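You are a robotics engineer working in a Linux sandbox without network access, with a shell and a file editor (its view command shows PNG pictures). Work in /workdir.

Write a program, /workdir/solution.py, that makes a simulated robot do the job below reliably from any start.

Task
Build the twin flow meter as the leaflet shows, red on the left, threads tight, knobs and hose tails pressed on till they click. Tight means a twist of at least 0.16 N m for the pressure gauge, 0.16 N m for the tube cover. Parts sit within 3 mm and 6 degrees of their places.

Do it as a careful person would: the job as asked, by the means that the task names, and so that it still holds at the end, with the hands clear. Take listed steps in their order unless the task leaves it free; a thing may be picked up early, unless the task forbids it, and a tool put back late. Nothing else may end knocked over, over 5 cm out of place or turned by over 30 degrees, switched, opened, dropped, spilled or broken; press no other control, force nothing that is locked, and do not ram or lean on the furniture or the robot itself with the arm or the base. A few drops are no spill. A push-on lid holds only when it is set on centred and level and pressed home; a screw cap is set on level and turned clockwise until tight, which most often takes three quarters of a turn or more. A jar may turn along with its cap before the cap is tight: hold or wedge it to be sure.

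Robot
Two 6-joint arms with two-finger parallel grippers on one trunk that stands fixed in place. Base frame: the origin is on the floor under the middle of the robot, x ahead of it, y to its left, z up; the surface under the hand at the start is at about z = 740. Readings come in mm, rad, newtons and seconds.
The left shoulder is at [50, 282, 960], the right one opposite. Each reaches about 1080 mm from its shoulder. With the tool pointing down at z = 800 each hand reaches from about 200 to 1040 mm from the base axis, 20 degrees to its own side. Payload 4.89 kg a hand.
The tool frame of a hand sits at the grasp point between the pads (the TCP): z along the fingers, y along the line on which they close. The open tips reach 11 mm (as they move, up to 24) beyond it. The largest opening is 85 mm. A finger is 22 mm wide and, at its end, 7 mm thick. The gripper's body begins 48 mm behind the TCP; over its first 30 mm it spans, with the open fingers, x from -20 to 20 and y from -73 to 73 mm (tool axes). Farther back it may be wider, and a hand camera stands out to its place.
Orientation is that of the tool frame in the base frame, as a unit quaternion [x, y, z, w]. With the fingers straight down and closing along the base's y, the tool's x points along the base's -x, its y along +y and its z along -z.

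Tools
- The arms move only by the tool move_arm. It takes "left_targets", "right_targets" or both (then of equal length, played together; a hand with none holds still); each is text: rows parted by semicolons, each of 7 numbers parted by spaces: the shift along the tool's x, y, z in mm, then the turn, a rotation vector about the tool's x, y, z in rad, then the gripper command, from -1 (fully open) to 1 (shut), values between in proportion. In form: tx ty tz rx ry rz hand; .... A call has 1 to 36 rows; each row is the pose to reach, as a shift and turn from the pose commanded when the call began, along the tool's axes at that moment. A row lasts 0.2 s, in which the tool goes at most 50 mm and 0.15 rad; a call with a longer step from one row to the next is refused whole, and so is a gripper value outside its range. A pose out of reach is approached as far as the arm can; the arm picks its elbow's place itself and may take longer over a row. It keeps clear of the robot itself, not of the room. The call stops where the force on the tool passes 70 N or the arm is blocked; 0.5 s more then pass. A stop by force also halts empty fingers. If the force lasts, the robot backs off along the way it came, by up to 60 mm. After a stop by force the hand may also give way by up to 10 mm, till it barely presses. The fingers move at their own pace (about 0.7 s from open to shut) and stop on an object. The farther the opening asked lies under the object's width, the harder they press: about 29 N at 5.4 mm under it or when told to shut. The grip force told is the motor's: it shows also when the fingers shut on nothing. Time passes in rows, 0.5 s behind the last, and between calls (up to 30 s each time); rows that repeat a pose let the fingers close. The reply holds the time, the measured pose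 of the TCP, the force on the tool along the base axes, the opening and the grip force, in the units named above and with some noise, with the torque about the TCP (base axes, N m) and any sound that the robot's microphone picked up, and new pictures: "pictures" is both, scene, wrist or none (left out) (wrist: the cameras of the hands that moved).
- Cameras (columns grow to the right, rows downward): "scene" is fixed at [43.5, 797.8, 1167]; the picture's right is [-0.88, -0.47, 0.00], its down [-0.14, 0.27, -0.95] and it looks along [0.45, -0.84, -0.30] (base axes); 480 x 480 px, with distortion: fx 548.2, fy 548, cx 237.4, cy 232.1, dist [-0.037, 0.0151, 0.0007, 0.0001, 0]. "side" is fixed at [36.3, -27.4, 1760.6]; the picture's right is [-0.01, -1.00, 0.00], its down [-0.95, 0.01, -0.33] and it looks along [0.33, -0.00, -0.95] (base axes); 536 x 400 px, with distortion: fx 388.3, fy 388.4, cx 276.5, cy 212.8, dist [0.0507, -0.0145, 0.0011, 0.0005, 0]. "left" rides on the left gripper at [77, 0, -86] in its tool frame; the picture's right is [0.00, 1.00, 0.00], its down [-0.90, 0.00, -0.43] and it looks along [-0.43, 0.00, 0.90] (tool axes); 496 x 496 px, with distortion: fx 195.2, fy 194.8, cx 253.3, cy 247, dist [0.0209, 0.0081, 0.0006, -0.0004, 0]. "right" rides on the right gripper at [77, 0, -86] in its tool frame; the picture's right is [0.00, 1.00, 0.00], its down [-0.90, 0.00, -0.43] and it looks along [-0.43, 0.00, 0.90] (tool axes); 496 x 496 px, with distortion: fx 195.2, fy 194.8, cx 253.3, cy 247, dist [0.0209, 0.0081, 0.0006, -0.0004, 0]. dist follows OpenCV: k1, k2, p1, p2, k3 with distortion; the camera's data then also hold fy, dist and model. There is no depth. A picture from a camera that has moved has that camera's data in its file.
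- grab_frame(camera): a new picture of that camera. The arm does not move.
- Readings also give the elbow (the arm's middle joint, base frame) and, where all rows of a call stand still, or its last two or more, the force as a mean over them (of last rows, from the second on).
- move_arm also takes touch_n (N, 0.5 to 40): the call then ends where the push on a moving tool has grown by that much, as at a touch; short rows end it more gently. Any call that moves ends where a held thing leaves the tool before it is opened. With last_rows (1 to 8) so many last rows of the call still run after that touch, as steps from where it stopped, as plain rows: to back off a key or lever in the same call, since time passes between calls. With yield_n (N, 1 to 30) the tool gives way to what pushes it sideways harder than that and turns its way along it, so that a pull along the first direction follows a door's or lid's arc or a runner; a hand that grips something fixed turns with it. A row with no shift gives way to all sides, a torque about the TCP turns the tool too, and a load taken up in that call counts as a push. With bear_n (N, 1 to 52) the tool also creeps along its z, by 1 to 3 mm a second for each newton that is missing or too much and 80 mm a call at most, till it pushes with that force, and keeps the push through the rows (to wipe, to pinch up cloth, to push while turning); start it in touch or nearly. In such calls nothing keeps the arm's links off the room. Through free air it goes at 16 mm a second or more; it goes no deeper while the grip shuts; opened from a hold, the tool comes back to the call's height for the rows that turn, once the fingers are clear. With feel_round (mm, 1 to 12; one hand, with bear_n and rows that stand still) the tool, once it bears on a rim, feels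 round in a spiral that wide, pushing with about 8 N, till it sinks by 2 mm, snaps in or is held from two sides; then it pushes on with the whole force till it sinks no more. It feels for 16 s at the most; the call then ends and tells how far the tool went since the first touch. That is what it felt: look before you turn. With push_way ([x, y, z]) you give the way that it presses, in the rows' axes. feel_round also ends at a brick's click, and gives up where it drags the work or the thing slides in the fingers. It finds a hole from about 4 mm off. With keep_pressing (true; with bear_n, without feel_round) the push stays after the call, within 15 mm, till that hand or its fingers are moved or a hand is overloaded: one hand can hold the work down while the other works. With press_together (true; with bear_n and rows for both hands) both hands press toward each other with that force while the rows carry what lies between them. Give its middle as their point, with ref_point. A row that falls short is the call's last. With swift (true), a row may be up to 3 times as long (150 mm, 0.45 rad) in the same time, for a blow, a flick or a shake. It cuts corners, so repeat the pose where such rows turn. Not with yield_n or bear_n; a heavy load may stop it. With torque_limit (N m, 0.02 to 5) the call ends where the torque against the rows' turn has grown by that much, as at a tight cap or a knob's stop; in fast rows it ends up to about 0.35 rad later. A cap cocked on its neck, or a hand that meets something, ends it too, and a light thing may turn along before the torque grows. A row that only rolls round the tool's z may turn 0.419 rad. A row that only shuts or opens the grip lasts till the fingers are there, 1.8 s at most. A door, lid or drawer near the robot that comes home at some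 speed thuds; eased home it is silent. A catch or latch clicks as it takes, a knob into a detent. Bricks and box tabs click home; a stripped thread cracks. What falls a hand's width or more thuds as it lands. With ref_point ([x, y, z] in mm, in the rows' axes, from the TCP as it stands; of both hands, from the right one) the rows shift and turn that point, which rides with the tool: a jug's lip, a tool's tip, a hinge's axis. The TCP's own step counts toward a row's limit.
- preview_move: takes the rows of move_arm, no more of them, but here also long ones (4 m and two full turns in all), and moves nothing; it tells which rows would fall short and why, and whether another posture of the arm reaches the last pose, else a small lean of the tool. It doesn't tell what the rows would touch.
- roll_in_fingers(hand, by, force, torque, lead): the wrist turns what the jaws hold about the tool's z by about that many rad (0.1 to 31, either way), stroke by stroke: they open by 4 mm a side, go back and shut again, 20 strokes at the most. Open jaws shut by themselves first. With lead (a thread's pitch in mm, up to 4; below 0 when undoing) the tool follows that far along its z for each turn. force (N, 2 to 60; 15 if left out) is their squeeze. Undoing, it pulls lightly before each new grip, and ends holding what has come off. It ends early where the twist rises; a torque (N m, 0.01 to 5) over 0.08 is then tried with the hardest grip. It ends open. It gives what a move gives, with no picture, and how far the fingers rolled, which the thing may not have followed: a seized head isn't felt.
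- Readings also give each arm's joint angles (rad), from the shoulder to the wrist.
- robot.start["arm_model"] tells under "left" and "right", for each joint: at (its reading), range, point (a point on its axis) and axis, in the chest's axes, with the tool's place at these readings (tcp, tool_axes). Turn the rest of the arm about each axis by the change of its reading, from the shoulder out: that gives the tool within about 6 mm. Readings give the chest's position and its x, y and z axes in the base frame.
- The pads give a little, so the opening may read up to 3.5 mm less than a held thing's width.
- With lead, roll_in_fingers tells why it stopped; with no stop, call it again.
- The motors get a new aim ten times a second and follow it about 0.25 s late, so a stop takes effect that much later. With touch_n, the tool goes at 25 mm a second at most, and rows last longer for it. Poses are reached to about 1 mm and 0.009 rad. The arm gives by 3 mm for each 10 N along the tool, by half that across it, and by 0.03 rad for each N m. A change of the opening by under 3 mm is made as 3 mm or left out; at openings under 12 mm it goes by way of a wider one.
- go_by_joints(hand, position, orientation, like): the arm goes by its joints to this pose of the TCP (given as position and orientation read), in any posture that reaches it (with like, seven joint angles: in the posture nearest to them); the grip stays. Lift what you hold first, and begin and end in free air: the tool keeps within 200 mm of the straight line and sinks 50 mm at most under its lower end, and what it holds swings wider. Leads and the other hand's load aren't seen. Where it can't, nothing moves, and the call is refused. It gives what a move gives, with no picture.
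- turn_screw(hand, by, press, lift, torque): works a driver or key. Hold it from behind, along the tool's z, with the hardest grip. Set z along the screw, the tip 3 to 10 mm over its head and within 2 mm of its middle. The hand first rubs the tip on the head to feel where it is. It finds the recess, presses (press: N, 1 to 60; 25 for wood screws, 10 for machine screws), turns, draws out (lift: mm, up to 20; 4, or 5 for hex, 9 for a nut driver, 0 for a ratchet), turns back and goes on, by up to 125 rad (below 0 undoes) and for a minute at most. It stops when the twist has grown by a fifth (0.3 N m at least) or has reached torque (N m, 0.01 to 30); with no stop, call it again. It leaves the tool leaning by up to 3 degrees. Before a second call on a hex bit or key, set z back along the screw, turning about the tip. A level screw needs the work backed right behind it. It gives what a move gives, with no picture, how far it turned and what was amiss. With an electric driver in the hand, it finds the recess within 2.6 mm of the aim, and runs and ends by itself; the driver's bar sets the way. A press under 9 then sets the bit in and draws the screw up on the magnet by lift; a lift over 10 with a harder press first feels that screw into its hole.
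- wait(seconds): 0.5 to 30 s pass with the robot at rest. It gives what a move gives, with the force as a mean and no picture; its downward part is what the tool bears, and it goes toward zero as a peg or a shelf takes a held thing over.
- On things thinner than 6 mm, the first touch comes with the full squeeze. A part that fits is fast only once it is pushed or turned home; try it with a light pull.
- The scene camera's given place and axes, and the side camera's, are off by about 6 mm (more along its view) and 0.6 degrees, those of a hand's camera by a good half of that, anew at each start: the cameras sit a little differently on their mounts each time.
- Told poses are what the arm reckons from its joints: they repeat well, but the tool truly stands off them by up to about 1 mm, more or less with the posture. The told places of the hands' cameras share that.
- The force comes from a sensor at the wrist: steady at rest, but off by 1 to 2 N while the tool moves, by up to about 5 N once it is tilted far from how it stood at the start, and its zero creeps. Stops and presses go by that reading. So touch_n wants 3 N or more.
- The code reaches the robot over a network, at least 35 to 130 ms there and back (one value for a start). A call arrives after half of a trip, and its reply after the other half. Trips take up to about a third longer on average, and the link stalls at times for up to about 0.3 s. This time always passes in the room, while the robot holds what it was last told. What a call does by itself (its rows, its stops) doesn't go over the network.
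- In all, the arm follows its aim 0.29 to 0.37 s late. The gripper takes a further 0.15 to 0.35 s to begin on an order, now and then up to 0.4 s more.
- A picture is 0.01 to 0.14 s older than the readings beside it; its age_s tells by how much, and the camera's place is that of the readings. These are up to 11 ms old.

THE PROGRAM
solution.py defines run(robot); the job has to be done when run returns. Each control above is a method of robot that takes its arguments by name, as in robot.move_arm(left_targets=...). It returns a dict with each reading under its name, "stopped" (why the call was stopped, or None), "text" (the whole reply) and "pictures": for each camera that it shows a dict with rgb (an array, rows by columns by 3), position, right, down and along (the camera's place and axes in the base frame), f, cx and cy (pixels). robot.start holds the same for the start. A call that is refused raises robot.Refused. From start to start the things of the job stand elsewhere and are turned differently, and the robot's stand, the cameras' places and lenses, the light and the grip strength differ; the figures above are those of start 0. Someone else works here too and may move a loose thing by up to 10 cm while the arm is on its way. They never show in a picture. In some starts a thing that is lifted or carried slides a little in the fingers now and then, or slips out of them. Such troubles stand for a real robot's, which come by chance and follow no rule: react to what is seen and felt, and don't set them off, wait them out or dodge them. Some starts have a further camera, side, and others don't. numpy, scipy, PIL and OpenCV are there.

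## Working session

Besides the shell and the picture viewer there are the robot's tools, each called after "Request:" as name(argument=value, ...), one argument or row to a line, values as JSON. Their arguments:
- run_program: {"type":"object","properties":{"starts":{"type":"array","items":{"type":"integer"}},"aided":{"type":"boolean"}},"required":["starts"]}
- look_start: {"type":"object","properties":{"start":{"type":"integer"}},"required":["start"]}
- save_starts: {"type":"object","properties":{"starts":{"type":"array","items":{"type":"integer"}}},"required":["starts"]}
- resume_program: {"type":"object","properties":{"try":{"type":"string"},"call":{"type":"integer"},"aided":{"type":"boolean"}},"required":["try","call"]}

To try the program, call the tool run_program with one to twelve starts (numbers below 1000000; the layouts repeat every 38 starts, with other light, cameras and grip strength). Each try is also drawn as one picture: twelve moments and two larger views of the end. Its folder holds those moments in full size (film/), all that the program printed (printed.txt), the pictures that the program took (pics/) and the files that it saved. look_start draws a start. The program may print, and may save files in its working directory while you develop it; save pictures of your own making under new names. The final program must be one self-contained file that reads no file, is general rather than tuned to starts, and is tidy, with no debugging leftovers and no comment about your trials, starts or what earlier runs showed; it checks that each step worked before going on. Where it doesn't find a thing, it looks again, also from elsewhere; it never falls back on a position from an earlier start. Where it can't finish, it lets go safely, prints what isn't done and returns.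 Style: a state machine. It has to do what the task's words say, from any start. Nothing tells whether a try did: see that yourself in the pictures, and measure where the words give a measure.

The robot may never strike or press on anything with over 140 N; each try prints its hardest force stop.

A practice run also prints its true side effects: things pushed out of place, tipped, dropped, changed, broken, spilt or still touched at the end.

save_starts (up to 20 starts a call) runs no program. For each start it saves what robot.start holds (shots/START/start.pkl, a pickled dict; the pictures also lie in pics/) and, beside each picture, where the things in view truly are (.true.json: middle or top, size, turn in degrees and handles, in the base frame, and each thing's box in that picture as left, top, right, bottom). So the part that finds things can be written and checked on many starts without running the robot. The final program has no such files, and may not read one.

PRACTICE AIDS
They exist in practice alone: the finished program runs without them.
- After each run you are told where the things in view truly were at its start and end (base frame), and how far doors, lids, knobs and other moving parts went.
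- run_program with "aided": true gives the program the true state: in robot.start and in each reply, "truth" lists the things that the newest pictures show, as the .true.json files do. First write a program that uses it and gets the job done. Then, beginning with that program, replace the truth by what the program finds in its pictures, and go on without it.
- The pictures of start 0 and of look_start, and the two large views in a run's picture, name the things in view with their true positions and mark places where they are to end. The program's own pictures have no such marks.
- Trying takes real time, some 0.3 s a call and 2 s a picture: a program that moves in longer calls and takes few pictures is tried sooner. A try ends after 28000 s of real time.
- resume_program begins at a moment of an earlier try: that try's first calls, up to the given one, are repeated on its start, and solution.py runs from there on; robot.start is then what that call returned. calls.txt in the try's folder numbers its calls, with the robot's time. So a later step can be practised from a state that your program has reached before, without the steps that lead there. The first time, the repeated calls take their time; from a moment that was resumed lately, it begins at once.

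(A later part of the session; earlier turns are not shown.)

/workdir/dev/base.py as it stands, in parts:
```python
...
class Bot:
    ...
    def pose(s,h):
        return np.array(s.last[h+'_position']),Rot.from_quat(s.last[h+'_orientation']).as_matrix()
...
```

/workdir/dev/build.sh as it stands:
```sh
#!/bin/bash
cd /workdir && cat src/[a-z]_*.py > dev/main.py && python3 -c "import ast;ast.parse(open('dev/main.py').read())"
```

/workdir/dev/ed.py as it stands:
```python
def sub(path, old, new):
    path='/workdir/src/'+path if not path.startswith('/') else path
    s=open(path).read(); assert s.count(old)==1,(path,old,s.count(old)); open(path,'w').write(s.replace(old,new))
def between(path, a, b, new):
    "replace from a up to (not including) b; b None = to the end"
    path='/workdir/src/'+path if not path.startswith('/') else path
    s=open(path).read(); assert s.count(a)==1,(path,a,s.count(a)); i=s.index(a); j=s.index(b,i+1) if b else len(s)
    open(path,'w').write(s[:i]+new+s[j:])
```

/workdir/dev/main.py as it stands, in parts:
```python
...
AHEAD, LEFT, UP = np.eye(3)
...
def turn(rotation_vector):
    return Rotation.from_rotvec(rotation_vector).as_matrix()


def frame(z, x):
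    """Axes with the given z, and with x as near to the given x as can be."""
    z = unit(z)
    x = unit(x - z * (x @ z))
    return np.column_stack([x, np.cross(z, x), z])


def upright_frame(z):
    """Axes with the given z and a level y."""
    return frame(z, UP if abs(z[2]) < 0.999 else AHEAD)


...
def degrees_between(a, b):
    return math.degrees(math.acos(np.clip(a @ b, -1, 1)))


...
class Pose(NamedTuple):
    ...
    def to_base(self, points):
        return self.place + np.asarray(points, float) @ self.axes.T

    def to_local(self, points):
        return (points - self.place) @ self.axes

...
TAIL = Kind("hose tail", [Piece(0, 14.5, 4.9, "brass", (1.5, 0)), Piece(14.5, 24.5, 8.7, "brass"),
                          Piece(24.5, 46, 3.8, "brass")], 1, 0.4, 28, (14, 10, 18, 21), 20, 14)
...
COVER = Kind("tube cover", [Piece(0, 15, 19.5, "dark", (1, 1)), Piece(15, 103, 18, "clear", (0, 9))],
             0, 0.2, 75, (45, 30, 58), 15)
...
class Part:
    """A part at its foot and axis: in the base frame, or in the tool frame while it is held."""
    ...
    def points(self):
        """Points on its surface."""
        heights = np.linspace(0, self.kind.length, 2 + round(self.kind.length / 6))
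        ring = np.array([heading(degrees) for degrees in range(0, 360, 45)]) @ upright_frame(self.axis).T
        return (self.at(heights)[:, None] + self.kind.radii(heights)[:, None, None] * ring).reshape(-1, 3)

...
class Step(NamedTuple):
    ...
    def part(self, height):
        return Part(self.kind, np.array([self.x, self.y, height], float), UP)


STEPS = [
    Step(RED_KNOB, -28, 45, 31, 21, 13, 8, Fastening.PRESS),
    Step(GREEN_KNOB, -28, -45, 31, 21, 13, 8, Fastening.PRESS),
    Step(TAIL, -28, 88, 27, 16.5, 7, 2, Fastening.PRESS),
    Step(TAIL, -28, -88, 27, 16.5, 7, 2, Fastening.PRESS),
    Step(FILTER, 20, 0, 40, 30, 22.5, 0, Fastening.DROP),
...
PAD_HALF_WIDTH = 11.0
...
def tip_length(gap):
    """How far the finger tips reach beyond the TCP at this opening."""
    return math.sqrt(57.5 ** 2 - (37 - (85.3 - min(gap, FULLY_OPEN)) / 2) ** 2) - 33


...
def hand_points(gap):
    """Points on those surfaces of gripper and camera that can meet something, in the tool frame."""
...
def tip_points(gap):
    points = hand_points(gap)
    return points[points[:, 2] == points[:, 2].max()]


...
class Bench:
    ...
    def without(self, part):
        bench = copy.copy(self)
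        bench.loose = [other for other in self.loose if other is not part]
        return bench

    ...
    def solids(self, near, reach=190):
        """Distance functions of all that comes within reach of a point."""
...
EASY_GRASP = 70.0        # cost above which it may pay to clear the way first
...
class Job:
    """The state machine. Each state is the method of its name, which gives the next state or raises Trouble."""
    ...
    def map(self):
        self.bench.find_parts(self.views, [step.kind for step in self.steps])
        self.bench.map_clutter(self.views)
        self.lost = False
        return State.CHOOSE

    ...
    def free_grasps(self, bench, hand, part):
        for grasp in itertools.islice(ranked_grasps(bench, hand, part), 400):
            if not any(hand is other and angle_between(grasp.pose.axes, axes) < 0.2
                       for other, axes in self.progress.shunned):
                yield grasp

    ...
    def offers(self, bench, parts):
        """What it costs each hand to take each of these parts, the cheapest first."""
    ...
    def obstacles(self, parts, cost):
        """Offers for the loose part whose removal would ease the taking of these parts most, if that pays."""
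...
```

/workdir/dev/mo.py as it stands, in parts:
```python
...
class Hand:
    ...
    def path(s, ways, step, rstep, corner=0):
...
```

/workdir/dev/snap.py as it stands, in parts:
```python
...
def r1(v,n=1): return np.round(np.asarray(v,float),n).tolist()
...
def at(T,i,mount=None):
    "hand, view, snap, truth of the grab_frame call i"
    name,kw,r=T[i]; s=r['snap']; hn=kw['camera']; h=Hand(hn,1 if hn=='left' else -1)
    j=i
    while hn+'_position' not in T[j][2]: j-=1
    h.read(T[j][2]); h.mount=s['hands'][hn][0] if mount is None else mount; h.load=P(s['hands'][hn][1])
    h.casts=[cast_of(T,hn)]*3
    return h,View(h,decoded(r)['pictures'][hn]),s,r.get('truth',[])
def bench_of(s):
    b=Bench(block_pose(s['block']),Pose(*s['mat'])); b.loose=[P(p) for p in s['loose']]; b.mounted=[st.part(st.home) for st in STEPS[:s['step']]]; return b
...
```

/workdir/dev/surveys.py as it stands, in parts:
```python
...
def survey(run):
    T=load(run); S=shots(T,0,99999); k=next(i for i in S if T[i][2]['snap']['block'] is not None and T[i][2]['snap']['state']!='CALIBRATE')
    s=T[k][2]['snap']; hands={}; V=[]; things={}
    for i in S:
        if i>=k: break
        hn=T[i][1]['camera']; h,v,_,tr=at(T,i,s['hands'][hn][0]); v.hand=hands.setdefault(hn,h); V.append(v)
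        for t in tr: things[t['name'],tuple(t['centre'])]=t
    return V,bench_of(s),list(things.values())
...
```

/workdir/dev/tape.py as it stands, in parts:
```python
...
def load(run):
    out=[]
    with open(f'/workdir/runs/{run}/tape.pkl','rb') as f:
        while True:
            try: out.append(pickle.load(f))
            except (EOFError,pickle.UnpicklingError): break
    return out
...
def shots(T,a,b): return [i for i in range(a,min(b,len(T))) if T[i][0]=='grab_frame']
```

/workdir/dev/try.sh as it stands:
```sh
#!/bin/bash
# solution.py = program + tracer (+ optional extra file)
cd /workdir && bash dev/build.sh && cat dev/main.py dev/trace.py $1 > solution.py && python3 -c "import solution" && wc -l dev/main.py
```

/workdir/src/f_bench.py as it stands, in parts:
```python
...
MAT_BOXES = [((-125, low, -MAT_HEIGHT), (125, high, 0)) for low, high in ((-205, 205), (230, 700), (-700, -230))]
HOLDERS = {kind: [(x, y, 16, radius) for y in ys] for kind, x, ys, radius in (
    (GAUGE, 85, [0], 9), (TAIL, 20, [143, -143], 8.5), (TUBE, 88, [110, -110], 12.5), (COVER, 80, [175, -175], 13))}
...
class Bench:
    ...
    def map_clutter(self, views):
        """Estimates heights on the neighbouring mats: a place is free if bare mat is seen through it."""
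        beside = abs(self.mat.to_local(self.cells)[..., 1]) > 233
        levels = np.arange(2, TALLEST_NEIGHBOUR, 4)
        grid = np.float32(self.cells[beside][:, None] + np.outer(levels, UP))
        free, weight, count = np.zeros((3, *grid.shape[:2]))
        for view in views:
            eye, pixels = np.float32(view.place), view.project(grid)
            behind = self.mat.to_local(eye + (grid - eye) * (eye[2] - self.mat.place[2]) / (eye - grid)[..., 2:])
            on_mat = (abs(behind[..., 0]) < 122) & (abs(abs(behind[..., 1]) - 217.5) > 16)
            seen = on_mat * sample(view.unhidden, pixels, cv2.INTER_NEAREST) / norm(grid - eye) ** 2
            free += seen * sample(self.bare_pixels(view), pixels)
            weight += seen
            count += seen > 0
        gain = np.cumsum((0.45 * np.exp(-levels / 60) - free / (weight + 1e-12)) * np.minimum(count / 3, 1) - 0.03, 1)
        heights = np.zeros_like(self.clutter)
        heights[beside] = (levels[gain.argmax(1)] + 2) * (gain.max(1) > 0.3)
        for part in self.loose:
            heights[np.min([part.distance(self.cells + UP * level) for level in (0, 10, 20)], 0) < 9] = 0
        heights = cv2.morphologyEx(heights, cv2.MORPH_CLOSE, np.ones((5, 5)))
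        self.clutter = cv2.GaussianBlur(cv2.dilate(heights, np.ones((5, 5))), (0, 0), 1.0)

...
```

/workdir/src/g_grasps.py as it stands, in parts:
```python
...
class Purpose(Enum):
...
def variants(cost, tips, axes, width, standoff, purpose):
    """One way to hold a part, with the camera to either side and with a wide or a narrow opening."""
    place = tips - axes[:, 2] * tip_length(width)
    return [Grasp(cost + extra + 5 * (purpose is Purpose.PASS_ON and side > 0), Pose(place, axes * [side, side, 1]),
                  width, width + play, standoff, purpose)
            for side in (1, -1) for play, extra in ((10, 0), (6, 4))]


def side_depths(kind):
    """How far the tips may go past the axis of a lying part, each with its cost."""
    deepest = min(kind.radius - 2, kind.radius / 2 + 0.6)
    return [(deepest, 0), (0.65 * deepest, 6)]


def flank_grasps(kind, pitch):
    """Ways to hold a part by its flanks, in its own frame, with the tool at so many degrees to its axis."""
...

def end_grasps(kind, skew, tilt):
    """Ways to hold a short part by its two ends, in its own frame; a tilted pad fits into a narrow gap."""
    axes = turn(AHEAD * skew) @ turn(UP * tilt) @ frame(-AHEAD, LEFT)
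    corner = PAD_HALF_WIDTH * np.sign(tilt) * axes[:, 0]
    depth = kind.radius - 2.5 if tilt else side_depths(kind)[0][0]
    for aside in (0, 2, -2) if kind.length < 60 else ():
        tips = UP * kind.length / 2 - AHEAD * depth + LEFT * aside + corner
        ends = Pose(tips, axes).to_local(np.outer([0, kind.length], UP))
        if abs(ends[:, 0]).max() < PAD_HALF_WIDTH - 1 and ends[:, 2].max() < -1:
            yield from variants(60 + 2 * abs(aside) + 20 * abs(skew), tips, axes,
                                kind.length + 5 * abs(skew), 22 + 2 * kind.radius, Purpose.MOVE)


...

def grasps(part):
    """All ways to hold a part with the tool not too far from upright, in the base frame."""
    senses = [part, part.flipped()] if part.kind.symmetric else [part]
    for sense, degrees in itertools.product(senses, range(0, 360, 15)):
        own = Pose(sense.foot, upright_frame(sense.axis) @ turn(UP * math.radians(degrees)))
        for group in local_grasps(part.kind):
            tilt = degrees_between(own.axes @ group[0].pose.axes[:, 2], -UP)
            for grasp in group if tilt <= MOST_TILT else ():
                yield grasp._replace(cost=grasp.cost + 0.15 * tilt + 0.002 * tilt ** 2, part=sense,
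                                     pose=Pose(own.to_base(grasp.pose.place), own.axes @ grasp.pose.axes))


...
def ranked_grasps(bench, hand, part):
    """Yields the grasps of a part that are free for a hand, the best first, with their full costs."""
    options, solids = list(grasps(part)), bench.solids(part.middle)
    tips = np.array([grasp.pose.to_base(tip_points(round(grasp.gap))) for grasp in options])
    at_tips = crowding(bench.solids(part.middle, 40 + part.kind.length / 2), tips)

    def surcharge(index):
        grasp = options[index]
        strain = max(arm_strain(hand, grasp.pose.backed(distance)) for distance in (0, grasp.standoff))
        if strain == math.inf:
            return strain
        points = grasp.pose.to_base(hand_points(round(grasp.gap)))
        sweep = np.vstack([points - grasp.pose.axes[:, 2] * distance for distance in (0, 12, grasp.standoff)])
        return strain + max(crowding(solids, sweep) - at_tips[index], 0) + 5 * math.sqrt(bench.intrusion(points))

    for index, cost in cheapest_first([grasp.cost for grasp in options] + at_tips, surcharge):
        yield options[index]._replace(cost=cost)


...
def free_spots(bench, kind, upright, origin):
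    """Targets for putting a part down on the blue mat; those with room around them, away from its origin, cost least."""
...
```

View /tmp/s.png

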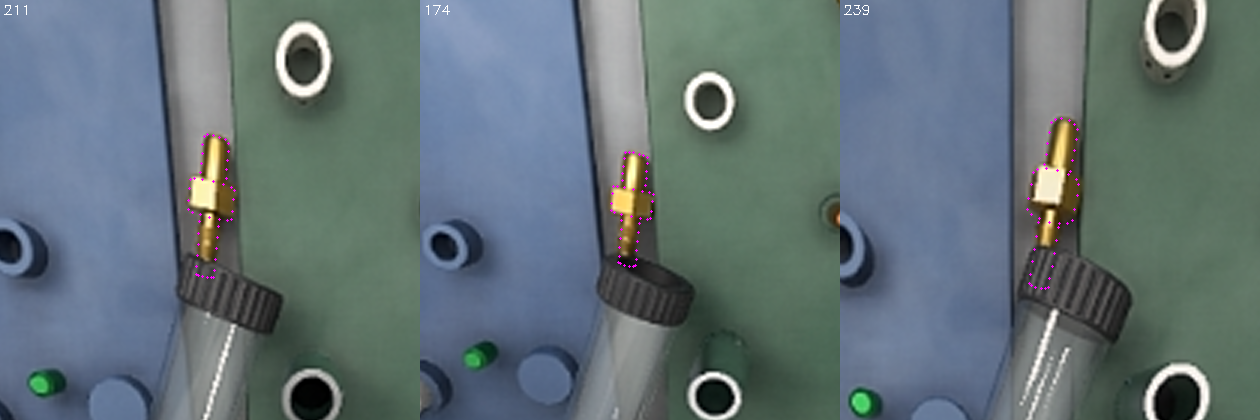

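```bash
cd /workdir && export OMP_NUM_THREADS=1 OPENBLAS_NUM_THREADS=1 && cat > /tmp/a.py <<'E'
import sys; sys.path.insert(0,'/workdir/dev')
from snap import *
T=load('014_start107'); ims=[]
i=shots(T,190,230)[0]; h,v,s,tr=at(T,i); b=bench_of(s); p=[p for p in b.loose if p.kind is TAIL][0]
b=b.without([q for q in b.loose if q.kind is COVER and q.lean>45][0]); sol=b.solids(p.middle)
R=[]
own=Pose(p.foot,upright_frame(p.axis))
for skew,tilt,aside,depth,play,roll in itertools.product((0,.1,.18,.25,-.1,-.18,-.25),(0,.3,.6,-.3,-.6),range(-6,7),(2,4,6),(6,),(0,)):
    axes = turn(AHEAD * skew) @ turn(UP * tilt) @ frame(-AHEAD, LEFT)
    corner = PAD_HALF_WIDTH * np.sign(tilt) * axes[:, 0]
    tips = UP * 23 - AHEAD * depth + LEFT * aside + corner
    ends = Pose(tips, axes).to_local(np.outer([0, 46], UP))
    if abs(ends[:, 0]).max() < PAD_HALF_WIDTH - 1 and ends[:, 2].max() < -1:
        w=46+5*abs(skew); pose=Pose(own.to_base(tips-axes[:,2]*tip_length(w)),own.axes@axes)
        pts=pose.to_base(hand_points(round(w+play))); d=[float(f(pts).min()) for f in sol]
        R.append((round(min(d),1),int(np.argmin(d)),skew,tilt,aside,depth,r1(ends[:,[0,2]].ravel())))
for r in sorted(R,reverse=True)[:25]: print(r)
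print([r1(x) for x in tip_points(52)][:12])
E
python3 /tmp/a.py
```

```text
(1.3, 2, 0.18, 0, 3, 6, [-7.1, -6.0, 1.2, -6.0])
(1.3, 2, 0.18, 0, 3, 4, [-7.1, -4.0, 1.2, -4.0])
(1.3, 2, 0.18, 0, 3, 2, [-7.1, -2.0, 1.2, -2.0])
(0.6, 3, 0.18, 0, 2, 6, [-6.1, -6.0, 2.1, -6.0])
(0.6, 3, 0.18, 0, 2, 4, [-6.1, -4.0, 2.1, -4.0])
(0.6, 3, 0.18, 0, 2, 2, [-6.1, -2.0, 2.1, -2.0])
(0.3, 2, 0.18, 0, 4, 6, [-8.1, -6.0, 0.2, -6.0])
(0.3, 2, 0.18, 0, 4, 4, [-8.1, -4.0, 0.2, -4.0])
(0.3, 2, 0.18, 0, 4, 2, [-8.1, -2.0, 0.2, -2.0])
(-0.4, 3, 0.18, 0, 1, 6, [-5.1, -6.0, 3.1, -6.0])
(-0.4, 3, 0.18, 0, 1, 4, [-5.1, -4.0, 3.1, -4.0])
(-0.4, 3, 0.18, 0, 1, 2, [-5.1, -2.0, 3.1, -2.0])
(-0.6, 2, 0.18, 0, 5, 6, [-9.0, -6.0, -0.8, -6.0])
(-0.6, 2, 0.18, 0, 5, 4, [-9.0, -4.0, -0.8, -4.0])
(-0.6, 2, 0.18, 0, 5, 2, [-9.0, -2.0, -0.8, -2.0])
(-0.9, 2, 0.25, 0, 3, 6, [-8.6, -6.0, 2.8, -6.0])
(-0.9, 2, 0.25, 0, 3, 4, [-8.6, -4.0, 2.8, -4.0])
(-0.9, 2, 0.25, 0, 3, 2, [-8.6, -2.0, 2.8, -2.0])
(-1.3, 2, 0.1, 0, 3, 6, [-5.3, -6.0, -0.7, -6.0])
(-1.3, 2, 0.1, 0, 3, 4, [-5.3, -4.0, -0.7, -4.0])
(-1.3, 2, 0.1, 0, 3, 2, [-5.3, -2.0, -0.7, -2.0])
(-1.4, 3, 0.18, 0, 0, 6, [-4.1, -6.0, 4.1, -6.0])
(-1.4, 3, 0.18, 0, 0, 4, [-4.1, -4.0, 4.1, -4.0])
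(-1.4, 3, 0.18, 0, 0, 2, [-4.1, -2.0, 4.1, -2.0])
(-1.7, 3, 0.25, 0, 2, 6, [-7.6, -6.0, 3.8, -6.0])
[[-11.0, 26.0, 20.8], [-11.0, 33.5, 20.8], [-5.5, 26.0, 20.8], [-5.5, 33.5, 20.8], [0.0, 26.0, 20.8], [0.0, 33.5, 20.8], [5.5, 26.0, 20.8], [5.5, 33.5, 20.8], [11.0, 26.0, 20.8], [11.0, 33.5, 20.8], [-11.0, -33.5, 20.8], [-11.0, -26.0, 20.8]]
```

```bash
cd /workdir && export OMP_NUM_THREADS=1 OPENBLAS_NUM_THREADS=1 && cat > /tmp/e.py <<'E'
import sys; sys.path.insert(0,'/workdir/dev')
from ed import *
g='g_grasps.py'
between(g,"def end_grasps(","def grasps(part):",'''def end_grasps(kind):
    """Ways to hold a short part by its two ends, in its own frame."""
    if kind.length < 60:
        tips = UP * kind.length / 2 - AHEAD * side_depths(kind)[0][0]
        yield from variants(60, tips, frame(-AHEAD, LEFT), kind.length, 22 + 2 * kind.radius, Purpose.MOVE)


@cache
def local_grasps(kind):
    """All ways to hold a part in its own frame, in groups of one direction of approach."""
    groups = [flank_grasps(kind, pitch) for pitch in (0, 10, 20, 30, 40, 50, 60, 75, 90, 105, 120, 135)]
    return [group for group in map(list, groups + [end_grasps(kind)]) if group]


def gap_grasps(bench, part):
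    """Ways to hold a small part that lies in a gap between the mats, with both fingers in that gap."""
    x, y, z = bench.mat.to_local(part.points()).T
    if part.kind.radius < 10 and np.ptp(x) < 60 and z.mean() < 2 and abs(abs(y.mean()) - GAP_MIDDLE) < 10:
        tips = bench.mat.to_base(((x.min() + x.max()) / 2, math.copysign(GAP_MIDDLE, y.mean()), max(z.mean() - 4, -8)))
        for grasp in variants(30, tips, frame(-UP, bench.mat.axes[:, 1]), np.ptp(x), 35, Purpose.MOVE):
            yield grasp._replace(part=part)


''')
sub(g,"list(grasps(part)), bench","[*grasps(part), *gap_grasps(bench, part)], bench")
f='f_bench.py'
sub(f,"HOLDERS = {kind:","GAP_MIDDLE = 217.5\nHOLDERS = {kind:")
sub(f,"abs(behind[..., 1]) - 217.5)","abs(behind[..., 1]) - GAP_MIDDLE)")
E
python3 /tmp/e.py; bash dev/build.sh; cat dev/t_plan.py | head -40; cat > dev/t_choose.py <<'E'
"""offers / obstacles for every step of a taped layout, as if earlier steps were done"""
import sys,time; sys.path.insert(0,'/workdir/dev')
from surveys import *
class R: pass
def plan(run):
    V,b,things=survey(run); b.map_clutter(V); T=load(run); r=R(); r.start=T[0][2]; job=Job(r); job.bench=b; job.middle=b.mat.to_base((-40,0,36)); out=[]
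    for st in STEPS:
        job.steps=STEPS[STEPS.index(st):]; t=time.time()
        for k in range(3):
            parts=[p for p in b.loose if p.kind is st.kind]; offers=job.offers(b,parts); cost=offers[0].cost if offers else math.inf
            ob=job.obstacles(parts,cost) if cost>EASY_GRASP else []
            if ob: out.append('[clear %s %.0f for %.0f]'%(ob[0].part.kind.name,ob[0].cost,cost)); b.loose.remove(ob[0].part); moved=ob[0].part; sp=min(free_spots(b,moved.kind,moved.lean<45,moved.middle),key=lambda s:s[0]); b.loose.append(Part(moved.kind,sp[1],sp[2][:,2])); continue
            break
        if offers:
            g=next(job.free_grasps(b,offers[0].hand,offers[0].part)); b.loose.remove(offers[0].part)
            if cost>45: out.append('%s %s c%.0f t%.0f'%(st,g.purpose.name,cost,degrees_between(g.pose.axes[:,2],-UP)))
        else: out.append('%s NONE'%(st,))
        b.mounted.append(st.part(st.home))
    print(run,int(run.split('start')[1])%38,'; '.join(out),flush=True)
for run in sys.argv[1:]: plan(run)
E
python3 dev/t_choose.py 014_start107 013_start52 013_start46 013_start47 014_start108 013_start67 014_start95
```

```text
import sys,time,glob,pickle; sys.path.insert(0,'/workdir/dev')
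from main import *
KN={k.name:k for k in (GAUGE,COVER,RED_KNOB,GREEN_KNOB,TUBE,TAIL,FILTER,RED_FLOAT,GREEN_FLOAT)}
ORDER=[RED_KNOB,GREEN_KNOB,TAIL,TAIL,FILTER,GAUGE,TUBE,TUBE,RED_FLOAT,GREEN_FLOAT,COVER,COVER]
def why(B,g):
    S=B.solids(g.pose.place,1e9); pts=g.pose.to_base(hand_points(round(g.gap))); gaps=np.array([s(pts).min() for s in S])
    N=['plate','leaf','table','blue','green','yellow']+['hold']*7+['block']*2+['fit']*9+[p.kind.name[-4:] for p in B.parts()]
    return ' '+','.join('%s%.1f'%(N[i],gaps[i]) for i in gaps.argsort() if gaps[i]<2.8)+(' i%.0f'%B.intrusion(pts) if B.intrusion(pts)>1 else '')
for f in sorted(glob.glob('/tmp/bench_*.pkl')):
    bl,mat,parts,cl=pickle.load(open(f,'rb')); B=Bench(bl,mat); B.clutter=cl; B.loose=[Part(KN[n],a,b,q) for n,a,b,q in parts]
    H=Hand('left',1),Hand('right',-1)
    for h in H: h.pose=Pose(np.array([450,200.*h.side,950]),downward())
    out=[]; t0=time.process_time()
    for k in ORDER:
        c=[p for p in B.loose if p.kind is k]
        if not c: continue
        p=c[0]
        G=[next(ranked_grasps(B,h,p),None) for h in H]; g=min((g for g in G if g),key=lambda g:g.cost,default=None)
        if g is None: out.append('%s NONE'%k.name)
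        elif g.cost>(38 if g.purpose is Purpose.PASS_ON else 20): out.append('%s l%.0f %s %.0f t%.0f w%.0f+%.0f'%(k.name,p.lean,g.purpose.name,g.cost,degrees_between(g.pose.axes[:,2],-UP),g.width,g.gap-g.width)+why(B,g))
        B.loose.remove(p)
    print(f[11:-4],int(f[11:-4])%38,'%.0fs'%(time.process_time()-t0),' | '.join(out))
014_start107 31 left hose tail MOVE c67 t30; [clear tube cover 96 for inf]; right hose tail MOVE c87 t0
013_start52 14 right hose tail MOVE c78 t15; [clear tube cover 6 for 181]; filter MOVE c100 t30
013_start46 8 right green knob PASS_ON c46 t15; [clear tube cover 28 for 120]; right hose tail MOVE c86 t15; [clear tube cover 34 for 158]; filter MOVE c103 t30
013_start47 9 filter MOVE c152 t30
014_start108 32 right hose tail PASS_ON c66 t0; filter MOVE c64 t0
013_start67 29 [clear flow tube 5 for 114]; right hose tail PASS_ON c46 t0; [clear tube cover 5 for 181]; right green float MOVE c92 t30
014_start95 19 right hose tail MOVE c73 t15
```

```bash
cd /workdir && bash dev/try.sh
```

```text
1995 dev/main.py
```

Request:
run_program(
  starts=[176,177,178,179,180,182,183,185,186,188],
  aided=true,
)

```text
start 176: the program ran to its end; ended at 703 s after 537 calls; force stops 0; side effects: none; picture: runs/016_start176/film.png
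truly, at the start (base frame, mm): sintered filter middle [221.0, -59.0, 749.0], turned 33.0 degrees; flow tube middle [448.0, 60.0, 792.0], turned -90.0 degrees; red float middle [410.0, -115.0, 759.0], turned -19.0 degrees; flow tube middle [448.0, -160.0, 792.0], turned -90.0 degrees; green float middle [314.0, 91.0, 759.0], turned 97.0 degrees; pressure gauge middle [445.0, -50.0, 775.0], turned -90.0 degrees; tube cover middle [249.0, 194.0, 769.0], turned -79.0 degrees; red valve knob middle [225.0, -199.0, 754.0], turned 152.0 degrees; hose tail middle [420.0, 110.0, 758.0], turned -35.0 degrees; tube cover middle [440.0, -225.0, 801.0], turned -90.0 degrees; green valve knob middle [224.0, 114.0, 754.0], turned -80.0 degrees; hose tail middle [321.0, -215.0, 758.0], turned 0.0 degrees; light wall switch middle [686.0, 70.0, 1148.0], turned to 8.0 degrees (shut -8.0, open 8.0); new drive roll middle [390.0, -311.0, 757.0], turned -56.0 degrees; retaining knob middle [323.0, -423.0, 836.0], turned -90.0 degrees; flow meter leaflet middle [592.0, -50.0, 873.0], turned -90.0 degrees
truly, at the end (base frame, mm): sintered filter middle [341.0, -52.0, 795.0], turned 59.0 degrees; flow tube middle [346.0, 15.0, 828.0], turned -106.0 degrees; red float middle [347.0, 15.0, 817.0], turned 19.0 degrees; flow tube middle [345.0, -117.0, 828.0], turned -77.0 degrees; green float middle [345.0, -118.0, 817.0], turned 112.0 degrees; pressure gauge middle [341.0, -51.0, 827.0], turned -93.0 degrees; tube cover middle [344.0, -117.0, 838.0], turned 114.0 degrees; red valve knob middle [294.0, -5.0, 803.0], turned -142.0 degrees; hose tail middle [292.0, -138.0, 811.0], turned -137.0 degrees; tube cover middle [346.0, 15.0, 838.0], turned -68.0 degrees; green valve knob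 middle [293.0, -95.0, 803.0], turned -66.0 degrees; hose tail middle [294.0, 38.0, 811.0], turned -122.0 degrees; retaining knob middle [323.0, -423.0, 836.0], turned -90.0 degrees; retaining knob middle [323.0, -507.0, 836.0], turned -90.0 degrees; wire drive leaflet middle [592.0, -485.0, 873.0], turned -90.0 degrees; rusty drive roll middle [323.0, -423.0, 815.0], turned -90.0 degrees
truly, parts that move: light wall switch turns from -8 (shut) to 8 (open) degrees: 8 at the start, 8 to 8 on the way, 8 at the end
inspect: the flow tube is not where it was
inspect: the flow tube is not where it was
seat: the right tube cover did not go in
The flow meter is built.

start 177: the program ran to its end; ended at 489 s after 291 calls; force stops 0; side effects: fm float weld is still touched; picture: runs/016_start177/film.png
truly, at the start (base frame, mm): sintered filter middle [268.0, -146.0, 749.0], turned -94.0 degrees; flow tube middle [498.0, 110.0, 792.0], turned -90.0 degrees; red float middle [298.0, -214.0, 745.0], turned -174.0 degrees; flow tube middle [498.0, -110.0, 792.0], turned -90.0 degrees; green float middle [385.0, 130.0, 759.0], turned 74.0 degrees; pressure gauge middle [495.0, 0.0, 775.0], turned -90.0 degrees; tube cover middle [490.0, 175.0, 801.0], turned -90.0 degrees; red valve knob middle [383.0, -160.0, 759.0], turned -99.0 degrees; hose tail middle [430.0, 143.0, 775.0], turned -90.0 degrees; tube cover middle [458.0, -190.0, 768.0], turned 174.0 degrees; green valve knob middle [368.0, 199.0, 759.0], turned 78.0 degrees; hose tail middle [466.0, -61.0, 758.0], turned -57.0 degrees; light wall switch middle [736.0, 120.0, 1148.0], turned to 8.0 degrees (shut -8.0, open 8.0); wire drive leaflet middle [642.0, -435.0, 873.0], turned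 -90.0 degrees; flow meter leaflet middle [642.0, 0.0, 873.0], turned -90.0 degrees; room light switch middle [736.0, 320.0, 1148.0], turned to 8.0 degrees (shut -8.0, open 8.0)
truly, at the end (base frame, mm): sintered filter middle [389.0, 1.0, 795.0], turned -95.0 degrees; flow tube middle [393.0, -65.0, 828.0], turned -105.0 degrees; red float middle [507.0, -450.0, 995.0], turned 63.0 degrees; flow tube middle [394.0, 67.0, 828.0], turned -75.0 degrees; green float middle [385.0, 130.0, 759.0], turned 74.0 degrees; pressure gauge middle [390.0, 0.0, 827.0], turned -79.0 degrees; tube cover middle [490.0, 175.0, 801.0], turned -90.0 degrees; red valve knob middle [342.0, 45.0, 803.0], turned -79.0 degrees; hose tail middle [342.0, 88.0, 811.0], turned -90.0 degrees; tube cover middle [458.0, -190.0, 768.0], turned 174.0 degrees; green valve knob middle [342.0, -45.0, 803.0], turned 43.0 degrees; hose tail middle [342.0, -88.0, 811.0], turned 107.0 degrees; retaining knob middle [373.0, -457.0, 836.0], turned -90.0 degrees; retaining knob middle [373.0, -373.0, 836.0], turned -90.0 degrees; wire drive leaflet middle [642.0, -435.0, 873.0], turned -90.0 degrees; torch leaflet middle [642.0, 435.0, 873.0], turned -90.0 degrees
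truly, parts that move: light wall switch turns from -8 (shut) to 8 (open) degrees: 8 at the start, 8 to 8 on the way, 8 at the end; room light switch turns from -8 (shut) to 8 (open) degrees: 8 at the start, 8 to 8 on the way, 8 at the end
set_down: found no way to put the red float down
set_down: found no way to put the red float down
set_down: found no way to put the red float down
set_down: found no way to put the red float down
set_down: found no way to put the red float down
set_down: found no way to put the red float down
set_down: found no way to put the red float down
set_down: found no way to put the red float down
set_down: found no way to put the red float down
set_down: found no way to put the red float down
set_down: found no way to put the red float down
give_up: found no way to put the red float down
Not done: left red float, right green float, left tube cover, right tube cover

start 178: the program ran to its end; ended at 566 s after 421 calls; force stops 0; side effects: none; picture: runs/016_start178/film.png
truly, at the start (base frame, mm): sintered filter middle [354.0, 108.0, 759.0], turned 140.0 degrees; flow tube middle [448.0, 60.0, 792.0], turned -90.0 degrees; red float middle [242.0, -130.0, 759.0], turned -34.0 degrees; flow tube middle [448.0, -160.0, 792.0], turned -90.0 degrees; green float middle [439.0, 3.0, 759.0], turned -97.0 degrees; pressure gauge middle [445.0, -50.0, 775.0], turned -90.0 degrees; tube cover middle [440.0, 125.0, 801.0], turned -90.0 degrees; red valve knob middle [388.0, -251.0, 759.0], turned -175.0 degrees; hose tail middle [291.0, 134.0, 758.0], turned 6.0 degrees; tube cover middle [440.0, -225.0, 801.0], turned -90.0 degrees; green valve knob middle [223.0, 138.0, 754.0], turned 52.0 degrees; hose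 tail middle [349.0, -195.0, 758.0], turned 174.0 degrees; room light switch middle [686.0, 270.0, 1148.0], turned to 8.0 degrees (shut -8.0, open 8.0); light wall switch middle [686.0, 70.0, 1148.0], turned to 8.0 degrees (shut -8.0, open 8.0); wire liner middle [440.0, 280.0, 794.0], turned -90.0 degrees; torch leaflet middle [592.0, 385.0, 873.0], turned -90.0 degrees
truly, at the end (base frame, mm): sintered filter middle [340.0, -49.0, 795.0], turned 125.0 degrees; flow tube middle [346.0, 17.0, 828.0], turned -104.0 degrees; red float middle [345.0, 18.0, 817.0], turned -51.0 degrees; flow tube middle [341.0, -116.0, 828.0], turned -75.0 degrees; green float middle [340.0, -116.0, 817.0], turned -64.0 degrees; pressure gauge middle [339.0, -50.0, 827.0], turned -96.0 degrees; tube cover middle [342.0, -116.0, 838.0], turned -111.0 degrees; red valve knob middle [293.0, -3.0, 803.0], turned -133.0 degrees; hose tail middle [294.0, 40.0, 811.0], turned 119.0 degrees; tube cover middle [345.0, 16.0, 838.0], turned -50.0 degrees; green valve knob middle [290.0, -93.0, 803.0], turned 43.0 degrees; hose tail middle [289.0, -136.0, 811.0], turned -129.0 degrees; retaining knob middle [323.0, -423.0, 836.0], turned -90.0 degrees; retaining knob middle [323.0, -507.0, 836.0], turned -90.0 degrees; wire drive leaflet middle [592.0, -485.0, 873.0], turned -90.0 degrees; rusty drive roll middle [323.0, -423.0, 815.0], turned -90.0 degrees
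truly, parts that move: room light switch turns from -8 (shut) to 8 (open) degrees: 8 at the start, 8 to 8 on the way, 8 at the end; light wall switch turns from -8 (shut) to 8 (open) degrees: 8 at the start, 8 to 8 on the way, 8 at the end
The flow meter is built.

start 179: the program ran to its end; ended at 814 s after 616 calls; force stops 0; side effects: none; picture: runs/016_start179/film.png
truly, at the start (base frame, mm): sintered filter middle [229.0, -64.0, 749.0], turned 114.0 degrees; flow tube middle [448.0, 60.0, 792.0], turned -90.0 degrees; red float middle [228.0, -219.0, 749.0], turned 92.0 degrees; flow tube middle [448.0, -160.0, 792.0], turned -90.0 degrees; green float middle [311.0, 169.0, 745.0], turned -178.0 degrees; pressure gauge middle [445.0, -50.0, 775.0], turned -90.0 degrees; tube cover middle [238.0, 187.0, 768.0], turned 67.0 degrees; red valve knob middle [226.0, -166.0, 755.0], turned -146.0 degrees; hose tail middle [443.0, 17.0, 758.0], turned 154.0 degrees; tube cover middle [293.0, -245.0, 769.0], turned 13.0 degrees; green valve knob middle [259.0, 124.0, 759.0], turned -101.0 degrees; hose tail middle [423.0, -210.0, 759.0], turned 145.0 degrees; light wall switch middle [686.0, 70.0, 1148.0], turned to 8.0 degrees (shut -8.0, open 8.0); flow meter leaflet middle [592.0, -50.0, 873.0], turned -90.0 degrees; room light switch middle [686.0, 270.0, 1148.0], turned to 8.0 degrees (shut -8.0, open 8.0); retaining knob middle [323.0, -423.0, 836.0], turned -90.0 degrees
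truly, at the end (base frame, mm): flow tube middle [344.0, 17.0, 828.0], turned -105.0 degrees; red float middle [344.0, 16.0, 817.0], turned 109.0 degrees; flow tube middle [345.0, -115.0, 828.0], turned -75.0 degrees; green float middle [345.0, -114.0, 817.0], turned 153.0 degrees; pressure gauge middle [340.0, -49.0, 827.0], turned -80.0 degrees; tube cover middle [344.0, 17.0, 838.0], turned -95.0 degrees; red valve knob middle [292.0, -4.0, 803.0], turned -106.0 degrees; hose tail middle [292.0, 39.0, 811.0], turned 119.0 degrees; tube cover middle [344.0, -115.0, 838.0], turned 125.0 degrees; green valve knob middle [292.0, -94.0, 803.0], turned -110.0 degrees; hose tail middle [292.0, -137.0, 811.0], turned -135.0 degrees; retaining knob middle [323.0, -423.0, 836.0], turned -90.0 degrees; retaining knob middle [323.0, -507.0, 836.0], turned -90.0 degrees; wire drive leaflet middle [592.0, -485.0, 873.0], turned -90.0 degrees; rusty drive roll middle [323.0, -423.0, 815.0], turned -90.0 degrees; torch neck middle [400.0, 500.0, 805.0], turned -90.0 degrees
truly, parts that move: light wall switch turns from -8 (shut) to 8 (open) degrees: 8 at the start, 8 to 8 on the way, 8 at the end; room light switch turns from -8 (shut) to 8 (open) degrees: 8 at the start, 8 to 8 on the way, 8 at the end
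inspect: the flow tube is not where it was
inspect: the flow tube is not where it was
The flow meter is built.

start 180: the program ran to its end; ended at 653 s after 451 calls; force stops 0; side effects: none; picture: runs/016_start180/film.png
truly, at the start (base frame, mm): sintered filter middle [474.0, -92.0, 759.0], turned -79.0 degrees; flow tube middle [498.0, 160.0, 792.0], turned -90.0 degrees; red float middle [282.0, -169.0, 749.0], turned 168.0 degrees; flow tube middle [498.0, -60.0, 792.0], turned -90.0 degrees; green float middle [491.0, 115.0, 759.0], turned 128.0 degrees; pressure gauge middle [495.0, 50.0, 775.0], turned -90.0 degrees; tube cover middle [490.0, 225.0, 801.0], turned -90.0 degrees; red valve knob middle [334.0, -105.0, 759.0], turned -77.0 degrees; hose tail middle [432.0, 307.0, 758.0], turned 17.0 degrees; tube cover middle [411.0, -138.0, 769.0], turned 102.0 degrees; green valve knob middle [276.0, 231.0, 755.0], turned 76.0 degrees; hose tail middle [481.0, -12.0, 758.0], turned 26.0 degrees; light wall switch middle [736.0, 170.0, 1148.0], turned to 8.0 degrees (shut -8.0, open 8.0); wire drive leaflet middle [642.0, -385.0, 873.0], turned -90.0 degrees; retaining knob middle [373.0, -323.0, 836.0], turned -90.0 degrees; flow meter leaflet middle [642.0, 50.0, 873.0], turned -90.0 degrees
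truly, at the end (base frame, mm): sintered filter middle [390.0, 50.0, 795.0], turned -50.0 degrees; flow tube middle [394.0, -16.0, 828.0], turned -120.0 degrees; red float middle [394.0, 117.0, 817.0], turned -174.0 degrees; flow tube middle [395.0, 115.0, 828.0], turned -75.0 degrees; green float middle [394.0, -15.0, 817.0], turned 126.0 degrees; pressure gauge middle [390.0, 50.0, 827.0], turned -80.0 degrees; tube cover middle [395.0, 116.0, 838.0], turned -96.0 degrees; red valve knob middle [343.0, 95.0, 803.0], turned -62.0 degrees; hose tail middle [343.0, 138.0, 811.0], turned 121.0 degrees; tube cover middle [393.0, -16.0, 838.0], turned -112.0 degrees; green valve knob middle [342.0, 5.0, 803.0], turned 8.0 degrees; hose tail middle [341.0, -38.0, 811.0], turned -121.0 degrees; retaining knob middle [373.0, -407.0, 836.0], turned -90.0 degrees; wire liner middle [490.0, 380.0, 794.0], turned -90.0 degrees; torch leaflet middle [642.0, 485.0, 873.0], turned -90.0 degrees; burnt drive roll middle [373.0, -407.0, 815.0], turned -90.0 degrees
truly, parts that move: light wall switch turns from -8 (shut) to 8 (open) degrees: 8 at the start, 8 to 8 on the way, 8 at the end
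The flow meter is built.

start 182: the program ran to its end; ended at 679 s after 514 calls; force stops 0; side effects: none; picture: runs/016_start182/film.png
truly, at the start (base frame, mm): sintered filter middle [501.0, -161.0, 759.0], turned 68.0 degrees; flow tube middle [498.0, 10.0, 792.0], turned -90.0 degrees; red float middle [340.0, -248.0, 759.0], turned 31.0 degrees; flow tube middle [498.0, -210.0, 792.0], turned -90.0 degrees; green float middle [277.0, -35.0, 749.0], turned -22.0 degrees; pressure gauge middle [495.0, -100.0, 775.0], turned -90.0 degrees; tube cover middle [422.0, 92.0, 768.0], turned -58.0 degrees; red valve knob middle [287.0, -209.0, 759.0], turned 25.0 degrees; hose tail middle [485.0, -32.0, 758.0], turned -2.0 degrees; tube cover middle [490.0, -275.0, 801.0], turned -90.0 degrees; green valve knob middle [324.0, 66.0, 759.0], turned -61.0 degrees; hose tail middle [429.0, -301.0, 758.0], turned -121.0 degrees; light wall switch middle [736.0, 20.0, 1148.0], turned to 8.0 degrees (shut -8.0, open 8.0); room light switch middle [736.0, 220.0, 1148.0], turned to 8.0 degrees (shut -8.0, open 8.0); wire drive leaflet middle [642.0, -535.0, 873.0], turned -90.0 degrees; retaining knob middle [373.0, -473.0, 836.0], turned -90.0 degrees
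truly, at the end (base frame, mm): sintered filter middle [391.0, -100.0, 795.0], turned 59.0 degrees; flow tube middle [394.0, -166.0, 828.0], turned -105.0 degrees; flow tube middle [395.0, -34.0, 828.0], turned -75.0 degrees; green float middle [394.0, -166.0, 817.0], turned -20.0 degrees; pressure gauge middle [390.0, -100.0, 827.0], turned -80.0 degrees; tube cover middle [394.0, -166.0, 838.0], turned 91.0 degrees; red valve knob middle [343.0, -55.0, 803.0], turned 85.0 degrees; hose tail middle [343.0, -12.0, 811.0], turned 104.0 degrees; tube cover middle [395.0, -34.0, 838.0], turned -30.0 degrees; green valve knob middle [342.0, -145.0, 803.0], turned -76.0 degrees; hose tail middle [342.0, -188.0, 811.0], turned -134.0 degrees; retaining knob middle [373.0, -473.0, 836.0], turned -90.0 degrees; torch neck middle [450.0, 450.0, 805.0], turned -90.0 degrees; rusty drive roll middle [373.0, -473.0, 815.0], turned -90.0 degrees; neck sleeve middle [495.0, 510.0, 784.0], turned -90.0 degrees; retaining knob middle [373.0, -557.0, 836.0], turned -90.0 degrees
truly, parts that move: light wall switch turns from -8 (shut) to 8 (open) degrees: 8 at the start, 8 to 8 on the way, 8 at the end; room light switch turns from -8 (shut) to 8 (open) degrees: 8 at the start, 8 to 8 on the way, 8 at the end
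inspect: the hose tail is not where it was
The flow meter is built.

start 183: the program ran to its end; ended at 715 s after 511 calls; force stops 0; side effects: none; picture: runs/016_start183/film.png
truly, at the start (base frame, mm): sintered filter middle [547.0, -19.0, 759.0], turned -94.0 degrees; flow tube middle [548.0, 60.0, 792.0], turned -90.0 degrees; red float middle [559.0, -298.0, 759.0], turned 10.0 degrees; flow tube middle [548.0, -160.0, 792.0], turned -90.0 degrees; green float middle [529.0, 96.0, 759.0], turned -89.0 degrees; pressure gauge middle [330.0, 33.0, 761.0], turned 12.0 degrees; tube cover middle [536.0, 162.0, 768.0], turned 66.0 degrees; red valve knob middle [396.0, -200.0, 759.0], turned 159.0 degrees; hose tail middle [466.0, 170.0, 749.0], turned 79.0 degrees; tube cover middle [540.0, -225.0, 801.0], turned -90.0 degrees; green valve knob middle [398.0, 143.0, 759.0], turned 56.0 degrees; hose tail middle [487.0, -226.0, 758.0], turned 64.0 degrees; wire liner middle [540.0, 280.0, 794.0], turned -90.0 degrees; push-on nozzle middle [530.0, 210.0, 780.0], turned -90.0 degrees; retaining knob middle [423.0, -423.0, 836.0], turned -90.0 degrees; new drive roll middle [490.0, -311.0, 757.0], turned -56.0 degrees
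truly, at the end (base frame, mm): sintered filter middle [441.0, -48.0, 795.0], turned -116.0 degrees; flow tube middle [444.0, 18.0, 828.0], turned -91.0 degrees; red float middle [445.0, 18.0, 817.0], turned 68.0 degrees; flow tube middle [444.0, -115.0, 828.0], turned -75.0 degrees; green float middle [444.0, -115.0, 817.0], turned -99.0 degrees; pressure gauge middle [440.0, -49.0, 827.0], turned 16.0 degrees; tube cover middle [444.0, -115.0, 838.0], turned -88.0 degrees; red valve knob middle [392.0, -4.0, 803.0], turned 176.0 degrees; hose tail middle [392.0, -137.0, 811.0], turned 180.0 degrees; tube cover middle [444.0, 17.0, 838.0], turned -53.0 degrees; green valve knob middle [392.0, -94.0, 803.0], turned 27.0 degrees; hose tail middle [392.0, 39.0, 811.0], turned -105.0 degrees; retaining knob middle [423.0, -423.0, 836.0], turned -90.0 degrees; retaining knob middle [423.0, -507.0, 836.0], turned -90.0 degrees; wire drive leaflet middle [692.0, -485.0, 873.0], turned -90.0 degrees; rusty drive roll middle [423.0, -423.0, 815.0], turned -90.0 degrees
The flow meter is built.

start 185: the program ran to its end; ended at 600 s after 427 calls; force stops 0; side effects: none; picture: runs/016_start185/film.png
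truly, at the start (base frame, mm): sintered filter middle [411.0, 89.0, 759.0], turned -64.0 degrees; flow tube middle [548.0, 60.0, 792.0], turned -90.0 degrees; red float middle [313.0, -123.0, 749.0], turned 107.0 degrees; flow tube middle [548.0, -160.0, 792.0], turned -90.0 degrees; green float middle [549.0, 99.0, 759.0], turned 177.0 degrees; pressure gauge middle [546.0, -21.0, 771.0], turned -55.0 degrees; tube cover middle [484.0, 175.0, 769.0], turned -65.0 degrees; red valve knob middle [410.0, -239.0, 759.0], turned 3.0 degrees; hose tail middle [480.0, 93.0, 775.0], turned -90.0 degrees; tube cover middle [514.0, -247.0, 769.0], turned -52.0 degrees; green valve knob middle [371.0, 92.0, 759.0], turned 90.0 degrees; hose tail middle [442.0, -191.0, 758.0], turned 168.0 degrees; push-on nozzle middle [530.0, 210.0, 780.0], turned -90.0 degrees; wire liner middle [540.0, 280.0, 794.0], turned -90.0 degrees; wire drive leaflet middle [692.0, -485.0, 873.0], turned -90.0 degrees; heavy contact tip middle [465.0, 260.0, 769.0], turned -90.0 degrees
truly, at the end (base frame, mm): sintered filter middle [441.0, -50.0, 795.0], turned -87.0 degrees; flow tube middle [444.0, 16.0, 828.0], turned -89.0 degrees; red float middle [444.0, 17.0, 817.0], turned 100.0 degrees; flow tube middle [445.0, -116.0, 828.0], turned -75.0 degrees; green float middle [445.0, -116.0, 817.0], turned 161.0 degrees; pressure gauge middle [440.0, -49.0, 827.0], turned -60.0 degrees; tube cover middle [445.0, -115.0, 838.0], turned 98.0 degrees; red valve knob middle [392.0, -5.0, 803.0], turned 35.0 degrees; hose tail middle [392.0, 38.0, 811.0], turned -104.0 degrees; tube cover middle [444.0, 17.0, 838.0], turned -111.0 degrees; green valve knob middle [393.0, -95.0, 803.0], turned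 75.0 degrees; hose tail middle [393.0, -138.0, 811.0], turned -120.0 degrees; retaining knob middle [423.0, -423.0, 836.0], turned -90.0 degrees; retaining knob middle [423.0, -507.0, 836.0], turned -90.0 degrees; wire drive leaflet middle [692.0, -485.0, 873.0], turned -90.0 degrees; rusty drive roll middle [423.0, -423.0, 815.0], turned -90.0 degrees
The flow meter is built.

start 186: the program ran to its end; ended at 666 s after 509 calls; force stops 0; side effects: none; picture: runs/016_start186/film.png
truly, at the start (base frame, mm): sintered filter middle [382.0, 309.0, 759.0], turned 99.0 degrees; flow tube middle [498.0, 110.0, 792.0], turned -90.0 degrees; red float middle [463.0, -135.0, 759.0], turned 74.0 degrees; flow tube middle [498.0, -110.0, 792.0], turned -90.0 degrees; green float middle [278.0, -16.0, 749.0], turned -149.0 degrees; pressure gauge middle [419.0, 175.0, 771.0], turned -1.0 degrees; tube cover middle [490.0, 175.0, 801.0], turned -90.0 degrees; red valve knob middle [274.0, -219.0, 749.0], turned 22.0 degrees; hose tail middle [488.0, 32.0, 758.0], turned 38.0 degrees; tube cover middle [512.0, -265.0, 769.0], turned 56.0 degrees; green valve knob middle [331.0, 159.0, 759.0], turned -39.0 degrees; hose tail middle [389.0, -151.0, 758.0], turned 1.0 degrees; room light switch middle [736.0, 320.0, 1148.0], turned to 8.0 degrees (shut -8.0, open 8.0); light wall switch middle [736.0, 120.0, 1148.0], turned to 8.0 degrees (shut -8.0, open 8.0); wire liner middle [490.0, 330.0, 794.0], turned -90.0 degrees; push-on nozzle middle [480.0, 260.0, 780.0], turned -90.0 degrees
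truly, at the end (base frame, mm): sintered filter middle [390.0, 0.0, 795.0], turned 50.0 degrees; flow tube middle [395.0, 66.0, 828.0], turned -89.0 degrees; red float middle [394.0, 66.0, 817.0], turned 115.0 degrees; flow tube middle [394.0, -66.0, 828.0], turned -74.0 degrees; green float middle [393.0, -65.0, 817.0], turned 148.0 degrees; pressure gauge middle [390.0, 0.0, 827.0], turned -9.0 degrees; tube cover middle [395.0, 66.0, 838.0], turned -97.0 degrees; red valve knob middle [343.0, 46.0, 803.0], turned 66.0 degrees; hose tail middle [342.0, -87.0, 811.0], turned -121.0 degrees; tube cover middle [394.0, -66.0, 838.0], turned -106.0 degrees; green valve knob middle [342.0, -44.0, 803.0], turned -70.0 degrees; hose tail middle [343.0, 89.0, 811.0], turned 133.0 degrees; retaining knob middle [373.0, -457.0, 836.0], turned -90.0 degrees; retaining knob middle [373.0, -373.0, 836.0], turned -90.0 degrees; wire drive leaflet middle [642.0, -435.0, 873.0], turned -90.0 degrees; torch leaflet middle [642.0, 435.0, 873.0], turned -90.0 degrees
truly, parts that move: room light switch turns from -8 (shut) to 8 (open) degrees: 8 at the start, 8 to 8 on the way, 8 at the end; light wall switch turns from -8 (shut) to 8 (open) degrees: 8 at the start, 8 to 8 on the way, 8 at the end
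inspect: the hose tail is not where it was
seat: the right tube cover did not go in
The flow meter is built.

start 188: the program ran to its end; ended at 661 s after 502 calls; force stops 0; side effects: none; picture: runs/016_start188/film.png
truly, at the start (base frame, mm): sintered filter middle [329.0, 243.0, 759.0], turned 159.0 degrees; flow tube middle [498.0, 210.0, 792.0], turned -90.0 degrees; red float middle [299.0, 77.0, 759.0], turned 57.0 degrees; flow tube middle [498.0, -10.0, 792.0], turned -90.0 degrees; green float middle [383.0, 393.0, 759.0], turned -152.0 degrees; pressure gauge middle [480.0, 125.0, 771.0], turned 93.0 degrees; tube cover middle [470.0, 300.0, 768.0], turned -65.0 degrees; red valve knob middle [272.0, -8.0, 749.0], turned -152.0 degrees; hose tail middle [410.0, 314.0, 749.0], turned -79.0 degrees; tube cover middle [315.0, -88.0, 768.0], turned 110.0 degrees; green valve knob middle [307.0, 294.0, 759.0], turned -50.0 degrees; hose tail middle [417.0, -62.0, 758.0], turned -26.0 degrees; wire liner middle [490.0, 430.0, 794.0], turned -90.0 degrees; push-on nozzle middle [480.0, 360.0, 780.0], turned -90.0 degrees; room light switch middle [736.0, 420.0, 1148.0], turned to 8.0 degrees (shut -8.0, open 8.0); torch leaflet middle [642.0, 535.0, 873.0], turned -90.0 degrees
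truly, at the end (base frame, mm): flow tube middle [394.0, 166.0, 828.0], turned -105.0 degrees; red float middle [394.0, 167.0, 817.0], turned 58.0 degrees; flow tube middle [393.0, 34.0, 828.0], turned -91.0 degrees; green float middle [393.0, 35.0, 817.0], turned 159.0 degrees; pressure gauge middle [389.0, 100.0, 827.0], turned 102.0 degrees; tube cover middle [393.0, 34.0, 838.0], turned -153.0 degrees; red valve knob middle [341.0, 145.0, 803.0], turned -152.0 degrees; hose tail middle [341.0, 12.0, 811.0], turned 29.0 degrees; tube cover middle [394.0, 166.0, 838.0], turned 144.0 degrees; green valve knob middle [341.0, 55.0, 803.0], turned -117.0 degrees; hose tail middle [342.0, 188.0, 811.0], turned -91.0 degrees; wire liner middle [490.0, 430.0, 794.0], turned -90.0 degrees; retaining knob middle [373.0, -357.0, 836.0], turned -90.0 degrees; torch leaflet middle [642.0, 535.0, 873.0], turned -90.0 degrees; push-on nozzle middle [480.0, 360.0, 780.0], turned -90.0 degrees; burnt drive roll middle [373.0, -357.0, 815.0], turned -90.0 degrees
truly, parts that move: room light switch turns from -8 (shut) to 8 (open) degrees: 8 at the start, 8 to 8 on the way, 8 at the end; light wall switch turns from -8 (shut) to 8 (open) degrees: 8 at the start, 8 to 8 on the way, 8 at the end
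The flow meter is built.
```

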